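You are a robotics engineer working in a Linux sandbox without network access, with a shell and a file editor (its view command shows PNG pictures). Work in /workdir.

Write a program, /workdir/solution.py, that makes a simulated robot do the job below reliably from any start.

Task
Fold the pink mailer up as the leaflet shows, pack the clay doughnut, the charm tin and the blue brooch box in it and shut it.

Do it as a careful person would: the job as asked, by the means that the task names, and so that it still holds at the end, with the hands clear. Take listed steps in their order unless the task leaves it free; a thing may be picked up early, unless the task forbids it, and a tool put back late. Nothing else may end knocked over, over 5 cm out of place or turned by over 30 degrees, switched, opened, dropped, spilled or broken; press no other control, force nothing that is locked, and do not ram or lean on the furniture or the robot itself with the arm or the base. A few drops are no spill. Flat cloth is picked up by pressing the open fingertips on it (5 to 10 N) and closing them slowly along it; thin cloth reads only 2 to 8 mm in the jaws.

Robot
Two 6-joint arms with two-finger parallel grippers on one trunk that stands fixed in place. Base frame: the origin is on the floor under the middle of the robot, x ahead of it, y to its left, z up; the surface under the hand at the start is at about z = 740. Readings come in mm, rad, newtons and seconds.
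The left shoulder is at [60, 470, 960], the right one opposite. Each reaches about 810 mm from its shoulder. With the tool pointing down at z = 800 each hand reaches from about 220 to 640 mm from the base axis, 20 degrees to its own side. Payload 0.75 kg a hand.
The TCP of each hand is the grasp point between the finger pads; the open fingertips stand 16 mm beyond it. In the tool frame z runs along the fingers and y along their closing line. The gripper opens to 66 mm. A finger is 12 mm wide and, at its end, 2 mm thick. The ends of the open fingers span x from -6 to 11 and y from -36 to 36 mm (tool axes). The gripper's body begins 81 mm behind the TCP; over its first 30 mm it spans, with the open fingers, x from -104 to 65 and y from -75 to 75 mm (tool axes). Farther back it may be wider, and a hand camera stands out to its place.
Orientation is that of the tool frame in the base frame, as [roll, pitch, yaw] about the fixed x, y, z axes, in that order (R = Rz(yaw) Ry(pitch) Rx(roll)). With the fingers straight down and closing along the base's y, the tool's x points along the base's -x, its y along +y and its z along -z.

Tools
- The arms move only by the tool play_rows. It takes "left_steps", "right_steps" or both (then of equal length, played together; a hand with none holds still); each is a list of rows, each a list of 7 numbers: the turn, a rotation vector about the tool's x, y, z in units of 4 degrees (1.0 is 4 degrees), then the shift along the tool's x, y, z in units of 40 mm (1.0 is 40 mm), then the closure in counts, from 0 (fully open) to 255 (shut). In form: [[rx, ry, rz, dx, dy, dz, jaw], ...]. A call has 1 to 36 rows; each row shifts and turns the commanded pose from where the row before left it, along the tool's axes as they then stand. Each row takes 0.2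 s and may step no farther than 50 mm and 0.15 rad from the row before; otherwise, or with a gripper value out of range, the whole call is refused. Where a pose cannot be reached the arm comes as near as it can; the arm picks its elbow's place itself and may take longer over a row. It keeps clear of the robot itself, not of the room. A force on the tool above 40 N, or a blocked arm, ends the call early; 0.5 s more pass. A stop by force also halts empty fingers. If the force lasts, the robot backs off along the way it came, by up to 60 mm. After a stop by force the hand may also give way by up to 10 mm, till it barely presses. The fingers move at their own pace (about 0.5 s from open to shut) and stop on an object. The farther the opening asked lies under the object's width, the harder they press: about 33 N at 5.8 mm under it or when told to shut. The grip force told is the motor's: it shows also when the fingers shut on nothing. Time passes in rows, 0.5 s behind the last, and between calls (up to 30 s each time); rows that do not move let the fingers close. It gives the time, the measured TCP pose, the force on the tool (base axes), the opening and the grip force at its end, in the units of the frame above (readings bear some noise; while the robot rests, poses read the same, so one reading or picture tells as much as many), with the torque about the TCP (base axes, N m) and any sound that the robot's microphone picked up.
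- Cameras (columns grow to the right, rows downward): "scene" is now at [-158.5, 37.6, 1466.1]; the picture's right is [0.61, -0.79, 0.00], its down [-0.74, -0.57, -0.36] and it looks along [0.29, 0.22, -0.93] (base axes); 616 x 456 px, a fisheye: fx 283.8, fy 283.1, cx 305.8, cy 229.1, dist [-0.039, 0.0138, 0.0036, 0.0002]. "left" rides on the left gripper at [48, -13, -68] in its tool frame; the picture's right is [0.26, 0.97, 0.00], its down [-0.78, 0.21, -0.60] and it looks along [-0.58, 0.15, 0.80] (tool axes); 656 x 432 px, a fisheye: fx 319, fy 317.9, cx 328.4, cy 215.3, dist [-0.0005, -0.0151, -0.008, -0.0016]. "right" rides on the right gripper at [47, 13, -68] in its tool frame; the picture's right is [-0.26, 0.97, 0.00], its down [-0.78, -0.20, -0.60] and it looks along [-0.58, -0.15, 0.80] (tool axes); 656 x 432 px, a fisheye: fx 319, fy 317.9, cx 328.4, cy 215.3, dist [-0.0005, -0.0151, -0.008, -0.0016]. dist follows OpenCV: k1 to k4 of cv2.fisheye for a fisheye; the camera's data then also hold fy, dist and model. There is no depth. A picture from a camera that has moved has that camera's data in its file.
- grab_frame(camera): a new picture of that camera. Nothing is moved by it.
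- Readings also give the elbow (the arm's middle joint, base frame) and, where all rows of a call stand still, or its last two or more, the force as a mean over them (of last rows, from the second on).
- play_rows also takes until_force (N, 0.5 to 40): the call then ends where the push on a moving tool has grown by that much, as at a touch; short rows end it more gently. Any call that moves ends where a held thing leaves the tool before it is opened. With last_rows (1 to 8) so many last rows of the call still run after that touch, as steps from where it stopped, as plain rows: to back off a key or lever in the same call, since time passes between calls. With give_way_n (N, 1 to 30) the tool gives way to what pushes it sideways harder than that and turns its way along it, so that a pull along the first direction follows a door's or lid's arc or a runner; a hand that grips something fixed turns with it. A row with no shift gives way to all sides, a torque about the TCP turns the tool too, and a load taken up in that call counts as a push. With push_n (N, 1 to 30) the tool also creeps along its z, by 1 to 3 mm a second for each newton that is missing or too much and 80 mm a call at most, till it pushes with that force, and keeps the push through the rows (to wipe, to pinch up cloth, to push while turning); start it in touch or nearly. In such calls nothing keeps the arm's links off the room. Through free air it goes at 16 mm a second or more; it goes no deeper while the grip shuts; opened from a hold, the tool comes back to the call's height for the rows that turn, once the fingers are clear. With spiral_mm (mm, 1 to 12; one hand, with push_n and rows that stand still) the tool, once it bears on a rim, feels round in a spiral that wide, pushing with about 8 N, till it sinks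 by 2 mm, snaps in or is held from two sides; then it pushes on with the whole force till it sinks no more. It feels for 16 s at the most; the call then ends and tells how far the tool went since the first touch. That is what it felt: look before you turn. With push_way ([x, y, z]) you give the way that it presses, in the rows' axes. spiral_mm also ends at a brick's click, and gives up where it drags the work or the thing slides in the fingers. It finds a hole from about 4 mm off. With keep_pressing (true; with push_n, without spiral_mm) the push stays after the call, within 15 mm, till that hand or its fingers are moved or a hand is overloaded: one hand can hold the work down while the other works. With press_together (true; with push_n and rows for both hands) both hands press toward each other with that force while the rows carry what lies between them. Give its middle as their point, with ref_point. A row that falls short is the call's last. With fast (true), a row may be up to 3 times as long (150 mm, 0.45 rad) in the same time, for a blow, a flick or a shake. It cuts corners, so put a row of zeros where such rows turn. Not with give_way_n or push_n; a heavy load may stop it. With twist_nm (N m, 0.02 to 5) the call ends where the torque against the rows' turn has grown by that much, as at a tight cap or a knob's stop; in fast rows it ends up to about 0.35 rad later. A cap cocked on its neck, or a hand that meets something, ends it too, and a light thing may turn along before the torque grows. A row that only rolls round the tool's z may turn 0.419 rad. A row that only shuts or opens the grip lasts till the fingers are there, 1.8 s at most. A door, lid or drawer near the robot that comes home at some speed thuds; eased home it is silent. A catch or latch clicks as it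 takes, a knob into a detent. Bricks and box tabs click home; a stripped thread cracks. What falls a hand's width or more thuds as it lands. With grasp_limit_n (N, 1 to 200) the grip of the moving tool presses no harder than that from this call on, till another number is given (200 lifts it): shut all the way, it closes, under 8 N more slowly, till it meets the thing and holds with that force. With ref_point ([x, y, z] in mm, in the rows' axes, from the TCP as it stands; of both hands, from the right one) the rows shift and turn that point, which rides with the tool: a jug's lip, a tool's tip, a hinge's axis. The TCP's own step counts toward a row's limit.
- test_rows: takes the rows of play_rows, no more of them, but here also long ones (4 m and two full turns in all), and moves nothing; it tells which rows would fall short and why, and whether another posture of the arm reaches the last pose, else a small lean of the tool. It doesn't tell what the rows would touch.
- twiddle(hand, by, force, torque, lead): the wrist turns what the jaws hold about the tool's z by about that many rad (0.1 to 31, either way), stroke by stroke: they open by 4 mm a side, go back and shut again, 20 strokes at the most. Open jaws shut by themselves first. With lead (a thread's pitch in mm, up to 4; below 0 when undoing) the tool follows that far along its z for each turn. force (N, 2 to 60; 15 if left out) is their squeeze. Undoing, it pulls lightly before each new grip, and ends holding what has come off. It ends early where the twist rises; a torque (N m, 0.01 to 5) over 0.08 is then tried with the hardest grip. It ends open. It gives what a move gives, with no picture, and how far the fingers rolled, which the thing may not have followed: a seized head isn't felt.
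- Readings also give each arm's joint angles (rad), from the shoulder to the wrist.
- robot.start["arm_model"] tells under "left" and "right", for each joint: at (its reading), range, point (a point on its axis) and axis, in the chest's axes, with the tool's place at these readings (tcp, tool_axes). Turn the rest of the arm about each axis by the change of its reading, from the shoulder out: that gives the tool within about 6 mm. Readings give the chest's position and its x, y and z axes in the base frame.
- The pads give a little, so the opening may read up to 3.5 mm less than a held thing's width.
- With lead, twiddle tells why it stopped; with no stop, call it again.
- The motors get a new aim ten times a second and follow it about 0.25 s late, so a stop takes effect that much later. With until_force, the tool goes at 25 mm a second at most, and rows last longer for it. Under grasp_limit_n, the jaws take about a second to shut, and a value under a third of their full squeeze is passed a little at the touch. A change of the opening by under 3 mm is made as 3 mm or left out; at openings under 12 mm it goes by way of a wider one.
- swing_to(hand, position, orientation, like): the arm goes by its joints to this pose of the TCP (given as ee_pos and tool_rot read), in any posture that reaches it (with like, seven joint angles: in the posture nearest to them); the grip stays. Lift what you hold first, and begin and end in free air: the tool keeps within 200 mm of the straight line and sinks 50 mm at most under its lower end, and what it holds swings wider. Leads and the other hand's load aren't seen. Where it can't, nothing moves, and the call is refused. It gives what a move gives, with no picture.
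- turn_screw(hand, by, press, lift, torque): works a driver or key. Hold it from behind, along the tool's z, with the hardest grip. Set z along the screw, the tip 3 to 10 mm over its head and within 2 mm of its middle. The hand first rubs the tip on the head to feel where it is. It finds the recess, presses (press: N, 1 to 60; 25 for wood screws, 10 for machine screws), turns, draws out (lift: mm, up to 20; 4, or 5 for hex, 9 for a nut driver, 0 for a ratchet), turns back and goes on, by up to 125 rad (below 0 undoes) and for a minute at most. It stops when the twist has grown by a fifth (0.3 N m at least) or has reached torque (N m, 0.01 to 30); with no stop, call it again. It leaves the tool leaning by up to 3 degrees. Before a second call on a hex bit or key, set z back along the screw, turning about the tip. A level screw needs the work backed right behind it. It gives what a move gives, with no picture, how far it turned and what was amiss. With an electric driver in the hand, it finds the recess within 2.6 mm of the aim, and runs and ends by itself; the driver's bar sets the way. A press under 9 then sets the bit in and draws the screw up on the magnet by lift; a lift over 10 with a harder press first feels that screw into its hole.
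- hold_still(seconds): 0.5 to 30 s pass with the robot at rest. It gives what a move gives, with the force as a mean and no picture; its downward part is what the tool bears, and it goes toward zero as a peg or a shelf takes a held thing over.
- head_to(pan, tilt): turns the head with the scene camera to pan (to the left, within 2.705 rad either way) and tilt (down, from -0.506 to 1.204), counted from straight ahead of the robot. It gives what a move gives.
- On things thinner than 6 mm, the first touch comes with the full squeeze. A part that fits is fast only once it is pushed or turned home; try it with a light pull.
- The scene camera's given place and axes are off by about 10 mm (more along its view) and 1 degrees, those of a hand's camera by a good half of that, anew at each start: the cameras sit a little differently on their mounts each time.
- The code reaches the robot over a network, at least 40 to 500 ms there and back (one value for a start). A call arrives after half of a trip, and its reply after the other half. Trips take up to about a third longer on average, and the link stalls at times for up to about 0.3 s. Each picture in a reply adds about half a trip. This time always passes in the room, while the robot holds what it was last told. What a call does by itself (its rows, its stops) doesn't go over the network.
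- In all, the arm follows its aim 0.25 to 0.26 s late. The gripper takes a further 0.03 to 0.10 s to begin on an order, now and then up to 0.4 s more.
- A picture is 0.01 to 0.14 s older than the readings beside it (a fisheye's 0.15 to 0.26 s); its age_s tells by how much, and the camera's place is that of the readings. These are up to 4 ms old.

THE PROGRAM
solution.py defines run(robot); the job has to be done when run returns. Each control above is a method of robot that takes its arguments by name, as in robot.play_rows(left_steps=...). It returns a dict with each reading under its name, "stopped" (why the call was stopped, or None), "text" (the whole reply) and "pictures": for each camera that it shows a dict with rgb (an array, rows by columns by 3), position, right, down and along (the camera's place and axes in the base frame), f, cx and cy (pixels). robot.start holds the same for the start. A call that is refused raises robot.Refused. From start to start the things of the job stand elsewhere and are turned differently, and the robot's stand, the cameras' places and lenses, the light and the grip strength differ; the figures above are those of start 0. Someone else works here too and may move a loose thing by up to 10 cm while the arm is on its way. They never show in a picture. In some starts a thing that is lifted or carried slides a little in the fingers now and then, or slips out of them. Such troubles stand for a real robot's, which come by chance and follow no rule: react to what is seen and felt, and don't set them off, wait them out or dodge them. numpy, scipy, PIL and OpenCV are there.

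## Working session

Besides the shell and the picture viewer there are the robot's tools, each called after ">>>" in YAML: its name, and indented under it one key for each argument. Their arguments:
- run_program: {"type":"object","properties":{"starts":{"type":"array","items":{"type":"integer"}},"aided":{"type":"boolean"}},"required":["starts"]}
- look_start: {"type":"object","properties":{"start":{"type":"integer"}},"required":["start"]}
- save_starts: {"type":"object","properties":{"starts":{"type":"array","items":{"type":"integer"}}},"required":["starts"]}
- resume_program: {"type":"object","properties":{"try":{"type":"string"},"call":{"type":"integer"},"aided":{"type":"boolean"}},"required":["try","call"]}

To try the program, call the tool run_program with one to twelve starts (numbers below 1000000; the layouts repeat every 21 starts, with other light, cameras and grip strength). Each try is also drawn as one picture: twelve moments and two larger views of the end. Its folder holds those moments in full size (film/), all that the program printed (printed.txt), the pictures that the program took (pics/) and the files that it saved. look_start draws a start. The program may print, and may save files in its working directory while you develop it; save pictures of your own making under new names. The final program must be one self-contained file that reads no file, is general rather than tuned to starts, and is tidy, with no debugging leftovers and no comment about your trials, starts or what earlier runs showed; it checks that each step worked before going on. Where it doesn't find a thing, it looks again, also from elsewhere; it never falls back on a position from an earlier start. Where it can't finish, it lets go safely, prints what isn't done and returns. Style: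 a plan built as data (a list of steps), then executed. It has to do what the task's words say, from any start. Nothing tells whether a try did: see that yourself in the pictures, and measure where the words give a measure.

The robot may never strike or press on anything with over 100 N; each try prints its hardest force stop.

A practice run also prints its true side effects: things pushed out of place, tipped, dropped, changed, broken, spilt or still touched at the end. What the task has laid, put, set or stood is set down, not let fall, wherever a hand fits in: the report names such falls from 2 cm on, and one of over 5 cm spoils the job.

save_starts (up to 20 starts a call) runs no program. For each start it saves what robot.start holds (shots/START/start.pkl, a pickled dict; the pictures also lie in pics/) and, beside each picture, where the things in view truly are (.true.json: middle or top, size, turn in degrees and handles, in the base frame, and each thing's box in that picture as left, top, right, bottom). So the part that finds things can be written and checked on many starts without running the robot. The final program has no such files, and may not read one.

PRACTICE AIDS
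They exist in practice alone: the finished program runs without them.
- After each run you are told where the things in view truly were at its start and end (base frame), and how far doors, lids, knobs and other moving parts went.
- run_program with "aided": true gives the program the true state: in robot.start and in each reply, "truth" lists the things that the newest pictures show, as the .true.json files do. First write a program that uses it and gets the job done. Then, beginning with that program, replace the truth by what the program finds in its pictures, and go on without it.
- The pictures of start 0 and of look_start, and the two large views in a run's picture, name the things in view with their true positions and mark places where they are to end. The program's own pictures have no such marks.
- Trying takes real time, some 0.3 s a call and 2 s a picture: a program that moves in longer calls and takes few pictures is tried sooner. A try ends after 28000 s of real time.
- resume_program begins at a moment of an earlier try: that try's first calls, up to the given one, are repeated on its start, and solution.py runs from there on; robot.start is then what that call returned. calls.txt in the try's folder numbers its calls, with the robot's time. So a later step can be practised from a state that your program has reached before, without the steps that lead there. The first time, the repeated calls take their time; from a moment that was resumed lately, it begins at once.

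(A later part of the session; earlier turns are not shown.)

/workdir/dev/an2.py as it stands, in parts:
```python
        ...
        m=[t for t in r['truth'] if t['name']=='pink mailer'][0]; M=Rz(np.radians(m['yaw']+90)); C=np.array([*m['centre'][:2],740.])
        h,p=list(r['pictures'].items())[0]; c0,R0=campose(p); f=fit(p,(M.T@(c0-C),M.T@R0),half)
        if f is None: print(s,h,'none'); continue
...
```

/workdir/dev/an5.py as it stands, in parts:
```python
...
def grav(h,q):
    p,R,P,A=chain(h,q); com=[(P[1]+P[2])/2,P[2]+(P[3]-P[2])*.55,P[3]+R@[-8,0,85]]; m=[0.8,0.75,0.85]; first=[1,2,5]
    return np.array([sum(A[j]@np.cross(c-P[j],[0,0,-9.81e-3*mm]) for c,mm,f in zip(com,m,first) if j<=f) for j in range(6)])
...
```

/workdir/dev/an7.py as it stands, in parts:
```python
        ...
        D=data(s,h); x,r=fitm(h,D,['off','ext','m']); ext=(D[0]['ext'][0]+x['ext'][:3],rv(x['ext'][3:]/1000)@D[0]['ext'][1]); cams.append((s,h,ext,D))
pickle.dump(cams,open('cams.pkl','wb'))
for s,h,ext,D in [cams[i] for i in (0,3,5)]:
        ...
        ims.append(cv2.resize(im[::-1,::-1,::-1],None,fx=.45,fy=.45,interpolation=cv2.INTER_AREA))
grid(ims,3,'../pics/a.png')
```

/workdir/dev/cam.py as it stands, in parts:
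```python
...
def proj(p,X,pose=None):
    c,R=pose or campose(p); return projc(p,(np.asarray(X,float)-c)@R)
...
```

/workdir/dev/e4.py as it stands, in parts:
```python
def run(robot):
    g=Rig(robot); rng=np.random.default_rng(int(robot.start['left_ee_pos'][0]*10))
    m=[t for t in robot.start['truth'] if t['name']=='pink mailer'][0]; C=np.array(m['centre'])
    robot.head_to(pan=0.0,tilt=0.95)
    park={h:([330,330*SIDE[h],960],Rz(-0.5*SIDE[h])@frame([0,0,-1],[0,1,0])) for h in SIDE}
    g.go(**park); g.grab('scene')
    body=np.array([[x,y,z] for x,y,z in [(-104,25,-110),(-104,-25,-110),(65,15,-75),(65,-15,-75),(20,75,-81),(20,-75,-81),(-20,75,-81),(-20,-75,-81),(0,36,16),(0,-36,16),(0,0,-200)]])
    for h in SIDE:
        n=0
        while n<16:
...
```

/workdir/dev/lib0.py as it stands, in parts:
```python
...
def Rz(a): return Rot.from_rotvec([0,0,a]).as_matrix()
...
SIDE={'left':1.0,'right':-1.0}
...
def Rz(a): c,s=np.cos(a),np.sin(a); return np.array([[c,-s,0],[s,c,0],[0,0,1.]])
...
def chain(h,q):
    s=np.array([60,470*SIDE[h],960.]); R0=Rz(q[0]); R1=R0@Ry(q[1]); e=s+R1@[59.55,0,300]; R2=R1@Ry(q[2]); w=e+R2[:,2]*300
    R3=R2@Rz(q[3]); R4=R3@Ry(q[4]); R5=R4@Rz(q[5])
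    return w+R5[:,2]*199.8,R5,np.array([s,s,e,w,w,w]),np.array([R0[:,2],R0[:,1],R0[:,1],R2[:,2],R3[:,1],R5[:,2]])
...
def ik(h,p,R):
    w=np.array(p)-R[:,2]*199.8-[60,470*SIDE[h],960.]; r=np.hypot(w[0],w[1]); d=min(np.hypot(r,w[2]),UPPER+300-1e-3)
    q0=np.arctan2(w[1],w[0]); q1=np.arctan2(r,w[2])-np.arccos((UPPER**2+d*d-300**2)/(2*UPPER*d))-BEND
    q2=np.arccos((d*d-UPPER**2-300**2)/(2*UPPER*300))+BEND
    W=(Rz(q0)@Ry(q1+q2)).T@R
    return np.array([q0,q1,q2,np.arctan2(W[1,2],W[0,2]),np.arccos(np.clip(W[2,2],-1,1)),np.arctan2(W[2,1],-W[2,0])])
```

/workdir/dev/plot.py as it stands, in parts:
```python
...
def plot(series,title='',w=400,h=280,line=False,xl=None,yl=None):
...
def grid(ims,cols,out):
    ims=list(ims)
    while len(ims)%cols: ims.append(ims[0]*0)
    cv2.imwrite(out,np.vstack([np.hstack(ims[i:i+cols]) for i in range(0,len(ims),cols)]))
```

View /workdir/pics/a.png

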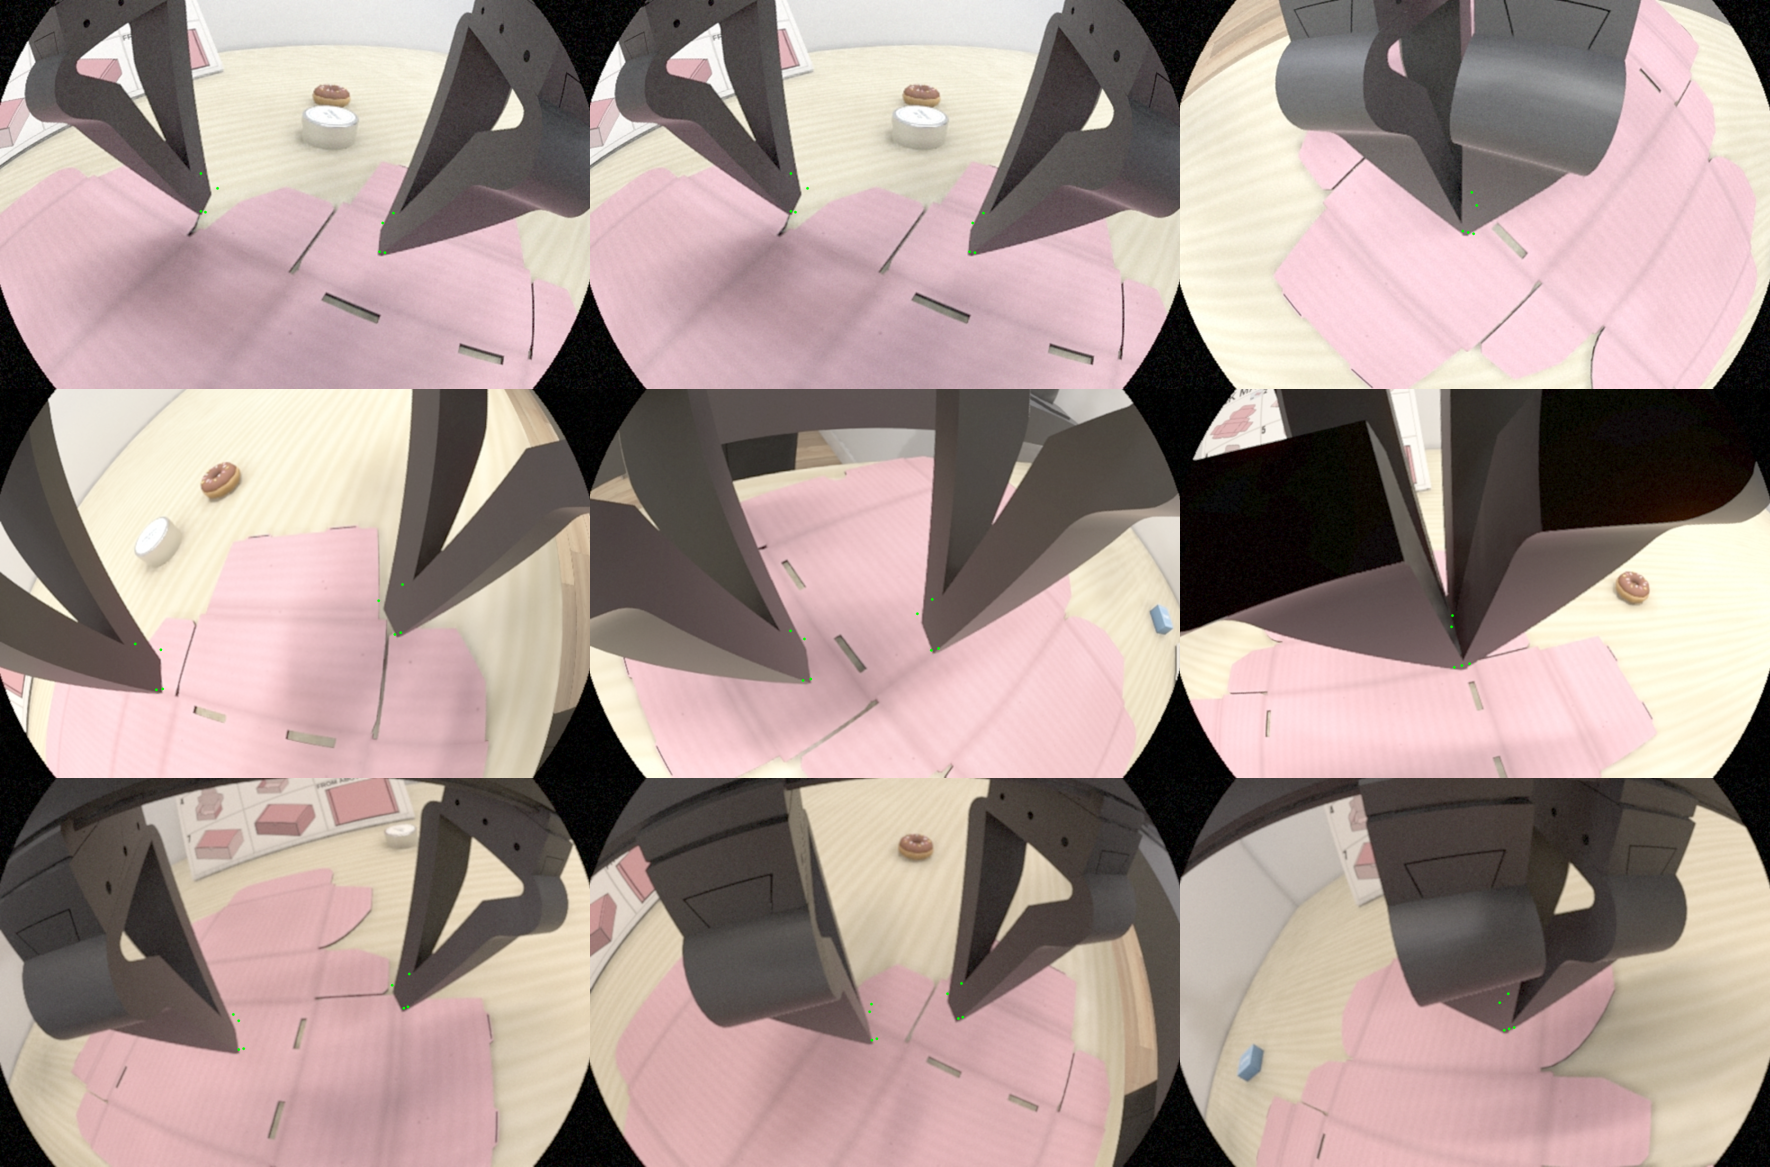

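```bash
cd /workdir/dev; cat > an8.py <<'E'
from an6 import *
from scipy import ndimage as ni
cams=pickle.load(open('cams.pkl','rb'))
def edges(g,sg,w):
    xa,xb,zt,t,sa,yi,sb,sy,y0=g; o=[]
    for l in np.arange(3,52,3.): o.append([xa-sa*l,y0+yi*l,zt-l])
    for l in np.linspace(.25,.75,5): o.append([xa+(xb-xa)*l,y0,zt])
    for l in np.arange(3,34,2.): o.append([xb+sb*l,t+sy*l,zt-l])
    o=np.array(o); o[:,1]=sg*(o[:,1]+w/2); return o
g=np.array([-3.5,6,16,1.5,.27,.05,.3,.33,0]); roll=np.zeros((6,4))
def pose(ext,r): return Rz(r[0]/1000)@(ext[0]+r[1:]),Rz(r[0]/1000)@ext[1]
for rg in (14,8,4,3):
    M=[];ims=[]
    for i,(s,h,ext,D) in enumerate(cams):
        for w in (66,33):
            ds=[d for d in D if abs(d['w']-w)<4]
            if not ds: continue
            w=np.mean([d['w'] for d in ds]); p=ds[0]['pic']; v=cv2.GaussianBlur(np.mean([d['pic']['rgb'].max(2) for d in ds],0),(0,0),.8); im=cv2.cvtColor(v.astype(np.uint8),8)
            for sg in (1,-1):
                if w<50 and sg*ext[0][1]>0: continue
                u=proj(p,edges(g,sg,w),pose(ext,roll[i])); t=np.vstack([np.gradient(a,axis=0) for a in np.split(u,[17,22])]); n=np.c_[t[:,1],-t[:,0]]; n/=np.linalg.norm(n,axis=1)[:,None]
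                ax=proj(p,np.c_[0*u[:,0]+1,0*u[:,0]+sg*(w/2+1),edges(g,sg,w)[:,2]-3],pose(ext,roll[i])); n*=np.sign(((u-ax)*n).sum(1))[:,None]
                S=np.arange(-rg-.5,rg+.6,.5); U=u[:,None]+n[:,None]*S[None,:,None]; V=ni.map_coordinates(v,[U[...,1],U[...,0]],order=1); G=np.maximum(V[:,2:]-V[:,:-2],0); j=G.argmax(1); W=G**2*(np.abs(np.arange(G.shape[1])-j[:,None])<=3); d=(W*S[1:-1]).sum(1)/(W.sum(1)+1e-9)
                M.append((i,p,sg,w,u+n*d[:,None],n*(G.max(1)>15)[:,None]))
                for a in u: cv2.circle(im,(int(a[0]),int(a[1])),2,(0,255,0),-1)
            if w>50: ims.append(im[::-2,::-2])
    def res(x): return np.concatenate([((proj(p,edges(x[:9],sg,w),pose(cams[i][2],x[9:].reshape(6,4)[i]))-u)*n).sum(1) for i,p,sg,w,u,n in M]+[x[9:]*np.tile([.1,3,3,3],6)])
    r=least_squares(res,np.r_[g,roll.ravel()],loss='soft_l1'); g=r.x[:9]; roll=r.x[9:].reshape(6,4); print(g.round(3).tolist(),np.median(np.abs(r.fun)))
print(roll, sorted(set(round(m[3],1) for m in M)))
L=pickle.load(open('../runs/003_start2/log.pkl','rb'));o=[]
for tag,c,r in L:
    if c: last=r
    elif 'right' in r['pictures']:
        p=r['pictures']['right'];P=np.array(last['left_ee_pos']);R=Rot.from_euler('xyz',last['left_tool_rot']).as_matrix(); a=0 if not o else 1
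        Z,X=np.meshgrid(np.arange(-200,40,.5),np.arange(-120,120,.5),indexing='ij'); uv=proj(p,P+X[...,None]*R[:,a]+Z[...,None]*R[:,2]).astype(np.float32)
        im=(255*(cv2.remap(p['rgb'],uv[...,0],uv[...,1],2)/255)**.6).astype(np.uint8); im[::40]=(0,120,255); im[:,::40]=(0,120,255); im[400]=(0,0,255); im[:,240]=(0,0,255); o.append(im)
grid(o,3,'../pics/a.png')
E
python3 an8.py
```

```text
[-2.173, 7.869, 15.452, 1.495, 0.346, 0.093, 0.208, 0.44, 0.069] 0.10889011474393709
[-2.199, 7.77, 15.465, 1.774, 0.354, 0.098, 0.199, 0.443, 0.076] 0.09863117941336069
[-2.182, 7.781, 15.435, 1.776, 0.355, 0.098, 0.199, 0.443, 0.065] 0.09129680612194538
[-2.185, 7.781, 15.437, 1.772, 0.355, 0.098, 0.198, 0.444, 0.066] 0.08780959059474591
[[ 4.4  0.  -0.7 -0.2]
 [-2.5  0.1  0.5  0.1]
 [ 0.9 -0.3 -0.   0.2]
 [-0.9  0.6  0.1 -0.5]
 [18.3 -1.  -0.3  0.3]
 [-1.1  0.1 -1.7 -0. ]] [np.float64(32.8), np.float64(33.0), np.float64(65.8), np.float64(65.9), np.float64(66.0)]
```

View /workdir/pics/a.png

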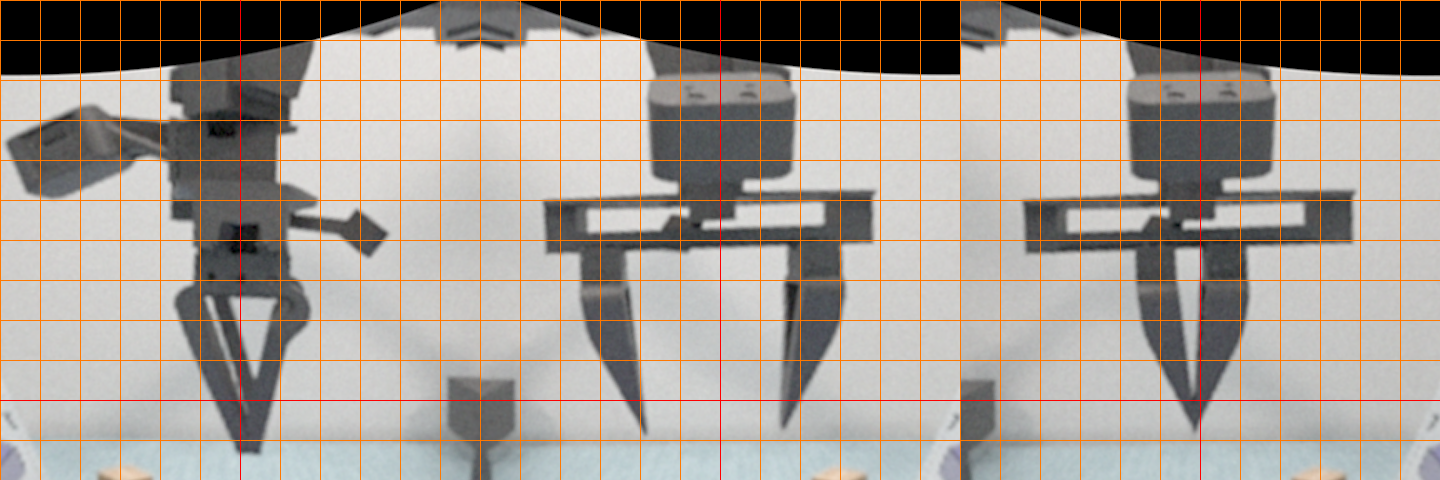

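```bash
cd /workdir/dev
cat > an9.py <<'E'
from an5 import *
S=[[] for j in range(6)];S2=[[] for j in range(6)]
for s in (11,12,13):
  L=pickle.load(open(f'../runs/006_start{s}/log.pkl','rb'))
  for h in SIDE:
    prev=None;D=[];K=[]
    for tag,c,r in L:
        if not c: continue
        p=np.array(r[h+'_ee_pos']);q=ik(h,p,Rot.from_euler('xyz',r[h+'_tool_rot']).as_matrix()); qc=ik(h,*c[h]);_,_,P,A=chain(h,q)
        tau=np.cross(A,p-P)@np.array(r[h+'_wrist_force'])/1000+A@r[h+'_torque']
        if tag in('small','mid','up','big') and np.abs(qc-prev[1]).max()>1e-6: D.append((1000*(q-prev[0]),1000*(q-qc),tau,grav(h,q),1000*(qc-prev[0]))); K.append(tag)
        prev=(q,qc)
    D=np.array(D);K=np.array(K);o=[]
    for j in range(6):
        S[j].append((D[:,1,j],D[:,2,j])); S2[j].append((D[:,0,j],D[:,1,j])); a=D[:,0,j]>6;b=D[:,0,j]<-6
        o.append(f'{D[a,1,j].mean():.0f}({D[a,1,j].std():.0f})/{D[b,1,j].mean():.0f}({D[b,1,j].std():.0f})')
    print(s,h,*o)
grid([plot(S[j],f'j{j} tau vs err',xl=(-30,45)) for j in range(6)]+[plot(S2[j],f'j{j} err vs moved',xl=(-60,60),yl=(-30,45)) for j in range(6)],3,'../pics/a.png')
E
python3 an9.py
```

```text
11 left -1(2)/2(2) -9(6)/19(10) -8(7)/4(7) 0(4)/7(6) 4(4)/12(4) -3(5)/3(4)
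11 right -0(2)/3(2) -2(7)/26(8) -14(5)/1(9) -6(4)/1(4) 3(5)/11(4) -2(4)/4(4)
12 left -2(3)/2(2) -9(6)/19(7) -7(5)/10(7) -0(4)/4(5) -3(5)/5(4) -7(4)/-0(4)
12 right 0(3)/4(3) -2(9)/25(10) -16(8)/-0(12) -1(4)/4(4) -0(6)/8(5) -1(5)/5(6)
13 left -1(2)/4(2) -6(8)/23(10) -9(10)/-1(14) -4(4)/1(4) 1(9)/9(6) -0(4)/7(5)
13 right -2(2)/2(2) -7(8)/19(9) -13(8)/1(8) -6(8)/3(11) 7(7)/12(5) 0(10)/5(9)
```

View /workdir/pics/a.png

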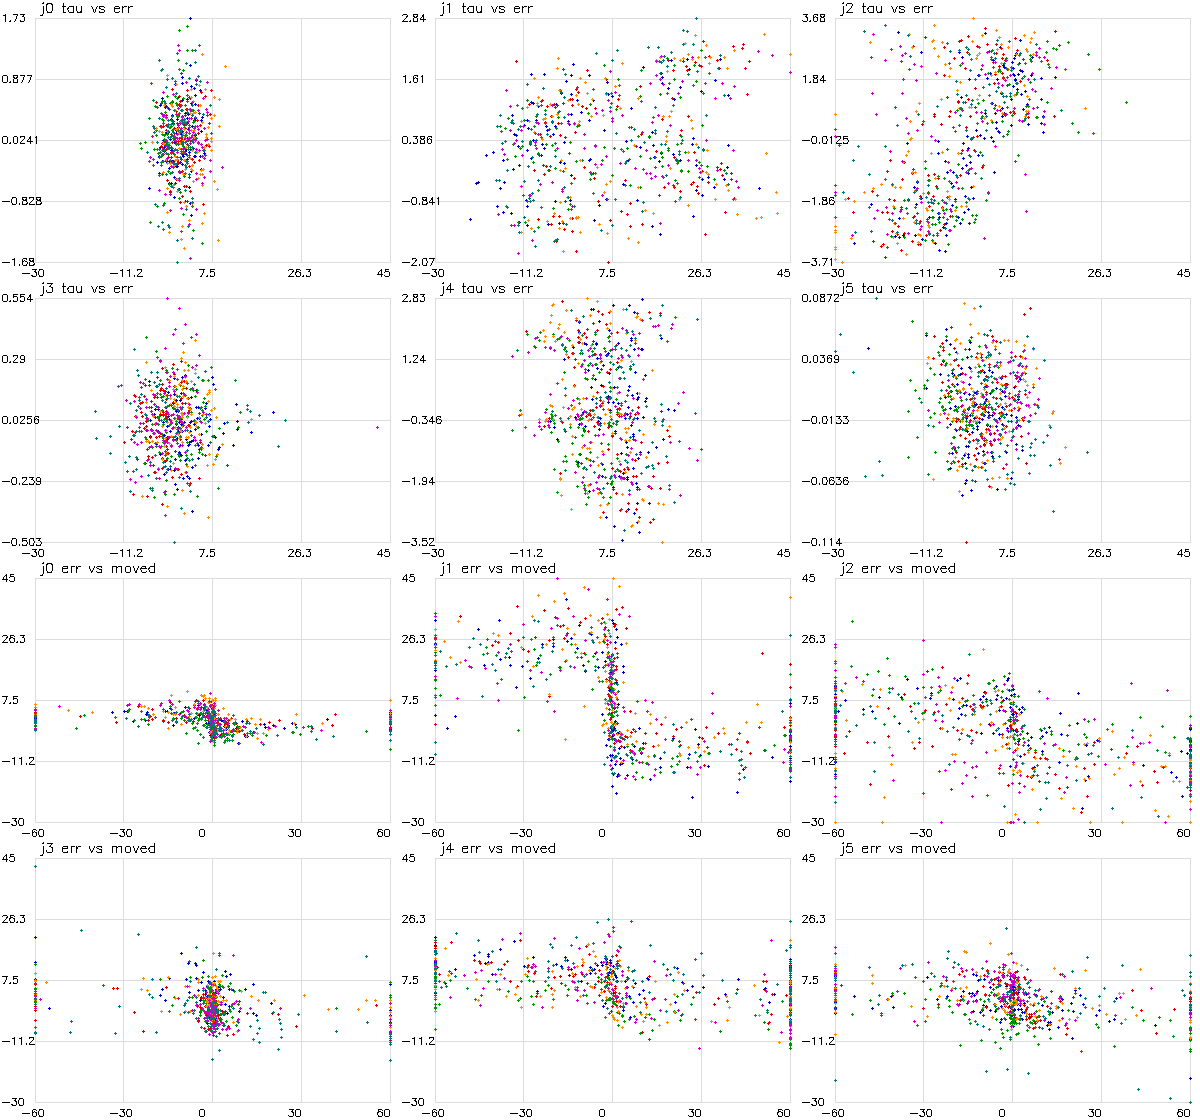

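```bash
cd /workdir/dev; cat > an10.py <<'E'
from an5 import *
ims=[]
for s,h in ((11,'left'),(11,'right'),(13,'left')):
    L=pickle.load(open(f'../runs/006_start{s}/log.pkl','rb'))
    prev=None;D=[]
    for tag,c,r in L:
        if not c: continue
        p=np.array(r[h+'_ee_pos']);R=Rot.from_euler('xyz',r[h+'_tool_rot']).as_matrix();q=ik(h,p,R); qc=ik(h,*c[h])
        if tag in('small','mid','up','big') and np.abs(qc-prev[1]).max()>1e-6: D.append((1000*(q-prev[0]),1000*(q-qc),q,np.r_[p-c[h][0],Rot.from_matrix(R@c[h][1].T).as_rotvec()*1000],[r['t']-prev[2]]*6))
        prev=(q,qc,r['t'])
    D=np.array(D);i=np.arange(len(D))
    for j in (0,1,2,4):
        a=D[:,0,j]>4;b=D[:,0,j]<-4; ims.append(plot([(i[m],D[m,1,j]) for m in (a,b)],f'{s}{h} j{j}',450,260,True))
grid(ims,4,'../pics/a.png')
E
python3 an10.py
```

```text
(no output)
```

View /workdir/pics/a.png

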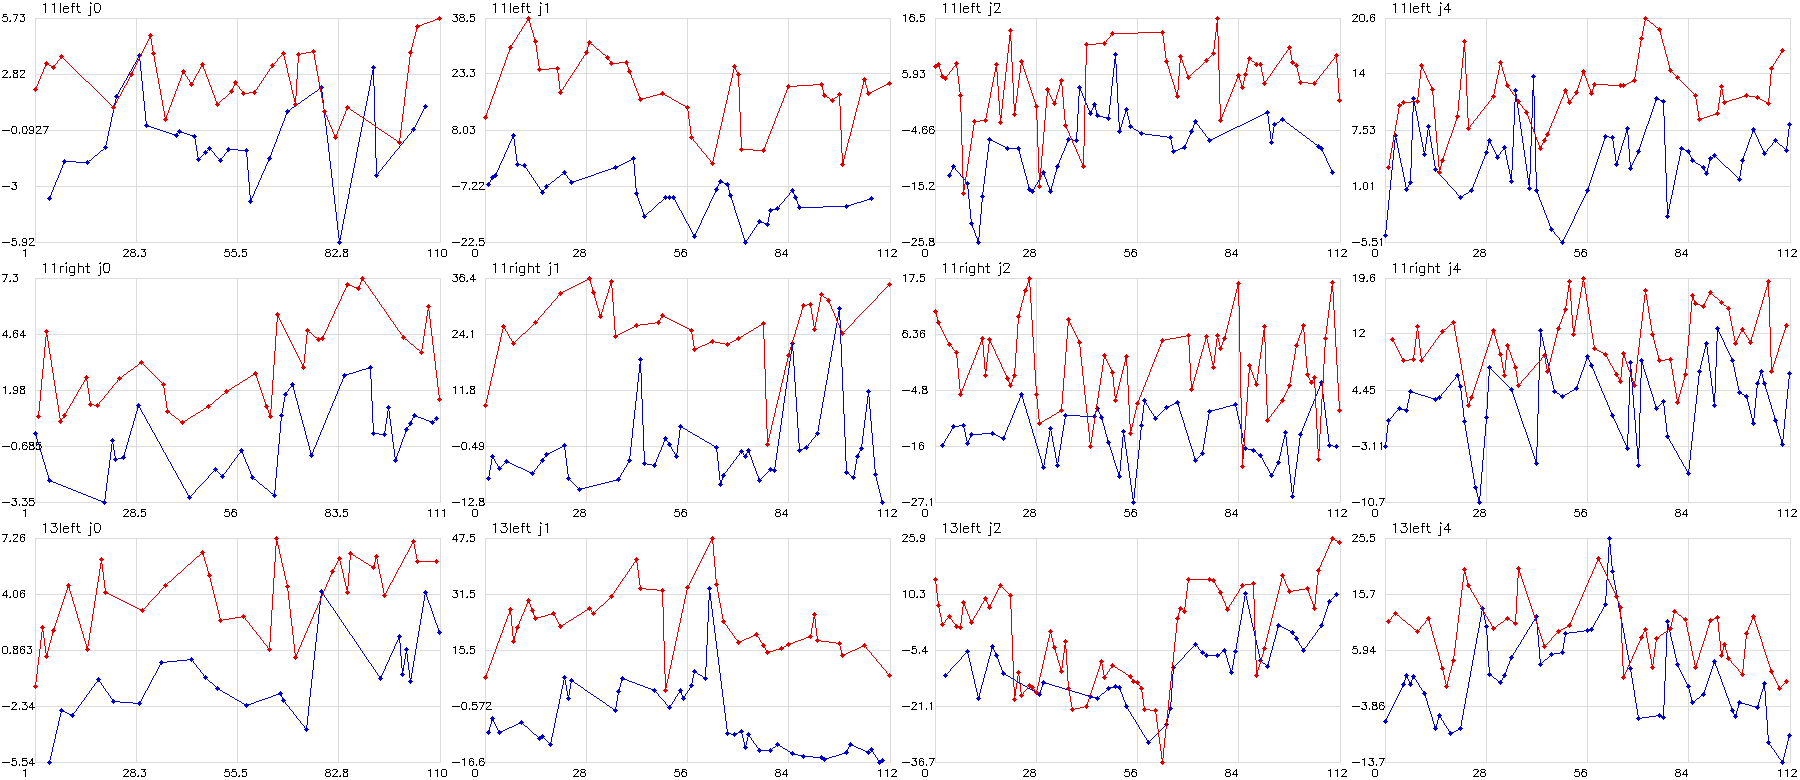

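```bash
cd /workdir/dev; cat > an11.py <<'E'
from an5 import *
L=pickle.load(open(f'../runs/004_start13/log.pkl','rb'))
L=[l for l in L if l[1]]
for h,rg in (('left',range(2,8)),('right',range(13,19))):
    for i in rg:
        tag,c,r=L[i]
        p=np.array(r[h+'_ee_pos']);q=ik(h,p,Rot.from_euler('xyz',r[h+'_tool_rot']).as_matrix()); qc=ik(h,*c[h]);_,_,P,A=chain(h,q)
        tau=np.cross(A,p-P)@np.array(r[h+'_wrist_force'])/1000+A@r[h+'_torque']
        print(h,tag,(q-qc)*1000,tau)
E
python3 an11.py
```

```text
left z10 [-2.6 -7.9  2.  -0.8  6.2 -3.7] [-0.4 -0.2  1.4  0.3  0.9  0.1]
left z5 [-3.3 -5.3  1.5 -3.5  3.7 -3. ] [-0.2 -0.6  0.9  0.2  0.8  0. ]
left z0 [ -2.9 -13.7   1.7  -4.2   6.1  -5.2] [ 0.3 -2.3  0.7  0.2  1.   0. ]
left z-5 [ -2.4 -22.2  -1.4  -3.3  13.4 -10.1] [ 0.3 -4.4  0.8  0.2  1.6  0. ]
left z-10 [ -1.4 -33.1  -1.3  -3.9  18.3 -11.3] [ 0.2 -8.5 -0.5 -0.2  2.2 -0. ]
left z-15 [ -1.8 -43.5  -1.  -11.1  18.3  -8.7] [ -0.1 -10.3  -0.3  -0.2   2.8  -0. ]
right z0 [  7.4 -14.7  -0.   -1.7 -13.2  12.5] [-0.2 -0.6  0.8 -0.2 -0.1 -0.1]
right z-5 [  7.2 -18.1   3.2  -2.2 -11.2  12.2] [ 0.2 -1.4  1.1 -0.4  0.3 -0. ]
right z-10 [  2.9 -29.    6.8  -7.8  -5.8  27.2] [-0.4 -4.7  3.6 -0.9  0.9  0.2]
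right y-215 [-21.1 -22.2  10.9   0.    1.2  14.9] [-1.7 -4.6  3.  -0.4  0.8  0.1]
right y-205 [-23.2 -23.    9.5  -0.1  -1.8  10.7] [-1.  -2.3  1.5 -0.2  0.3 -0. ]
right y-195 [-35.8 -26.3  19.   -7.2  -1.6  19.4] [-2.5 -5.2  6.4 -0.8  0.1  0.3]
```

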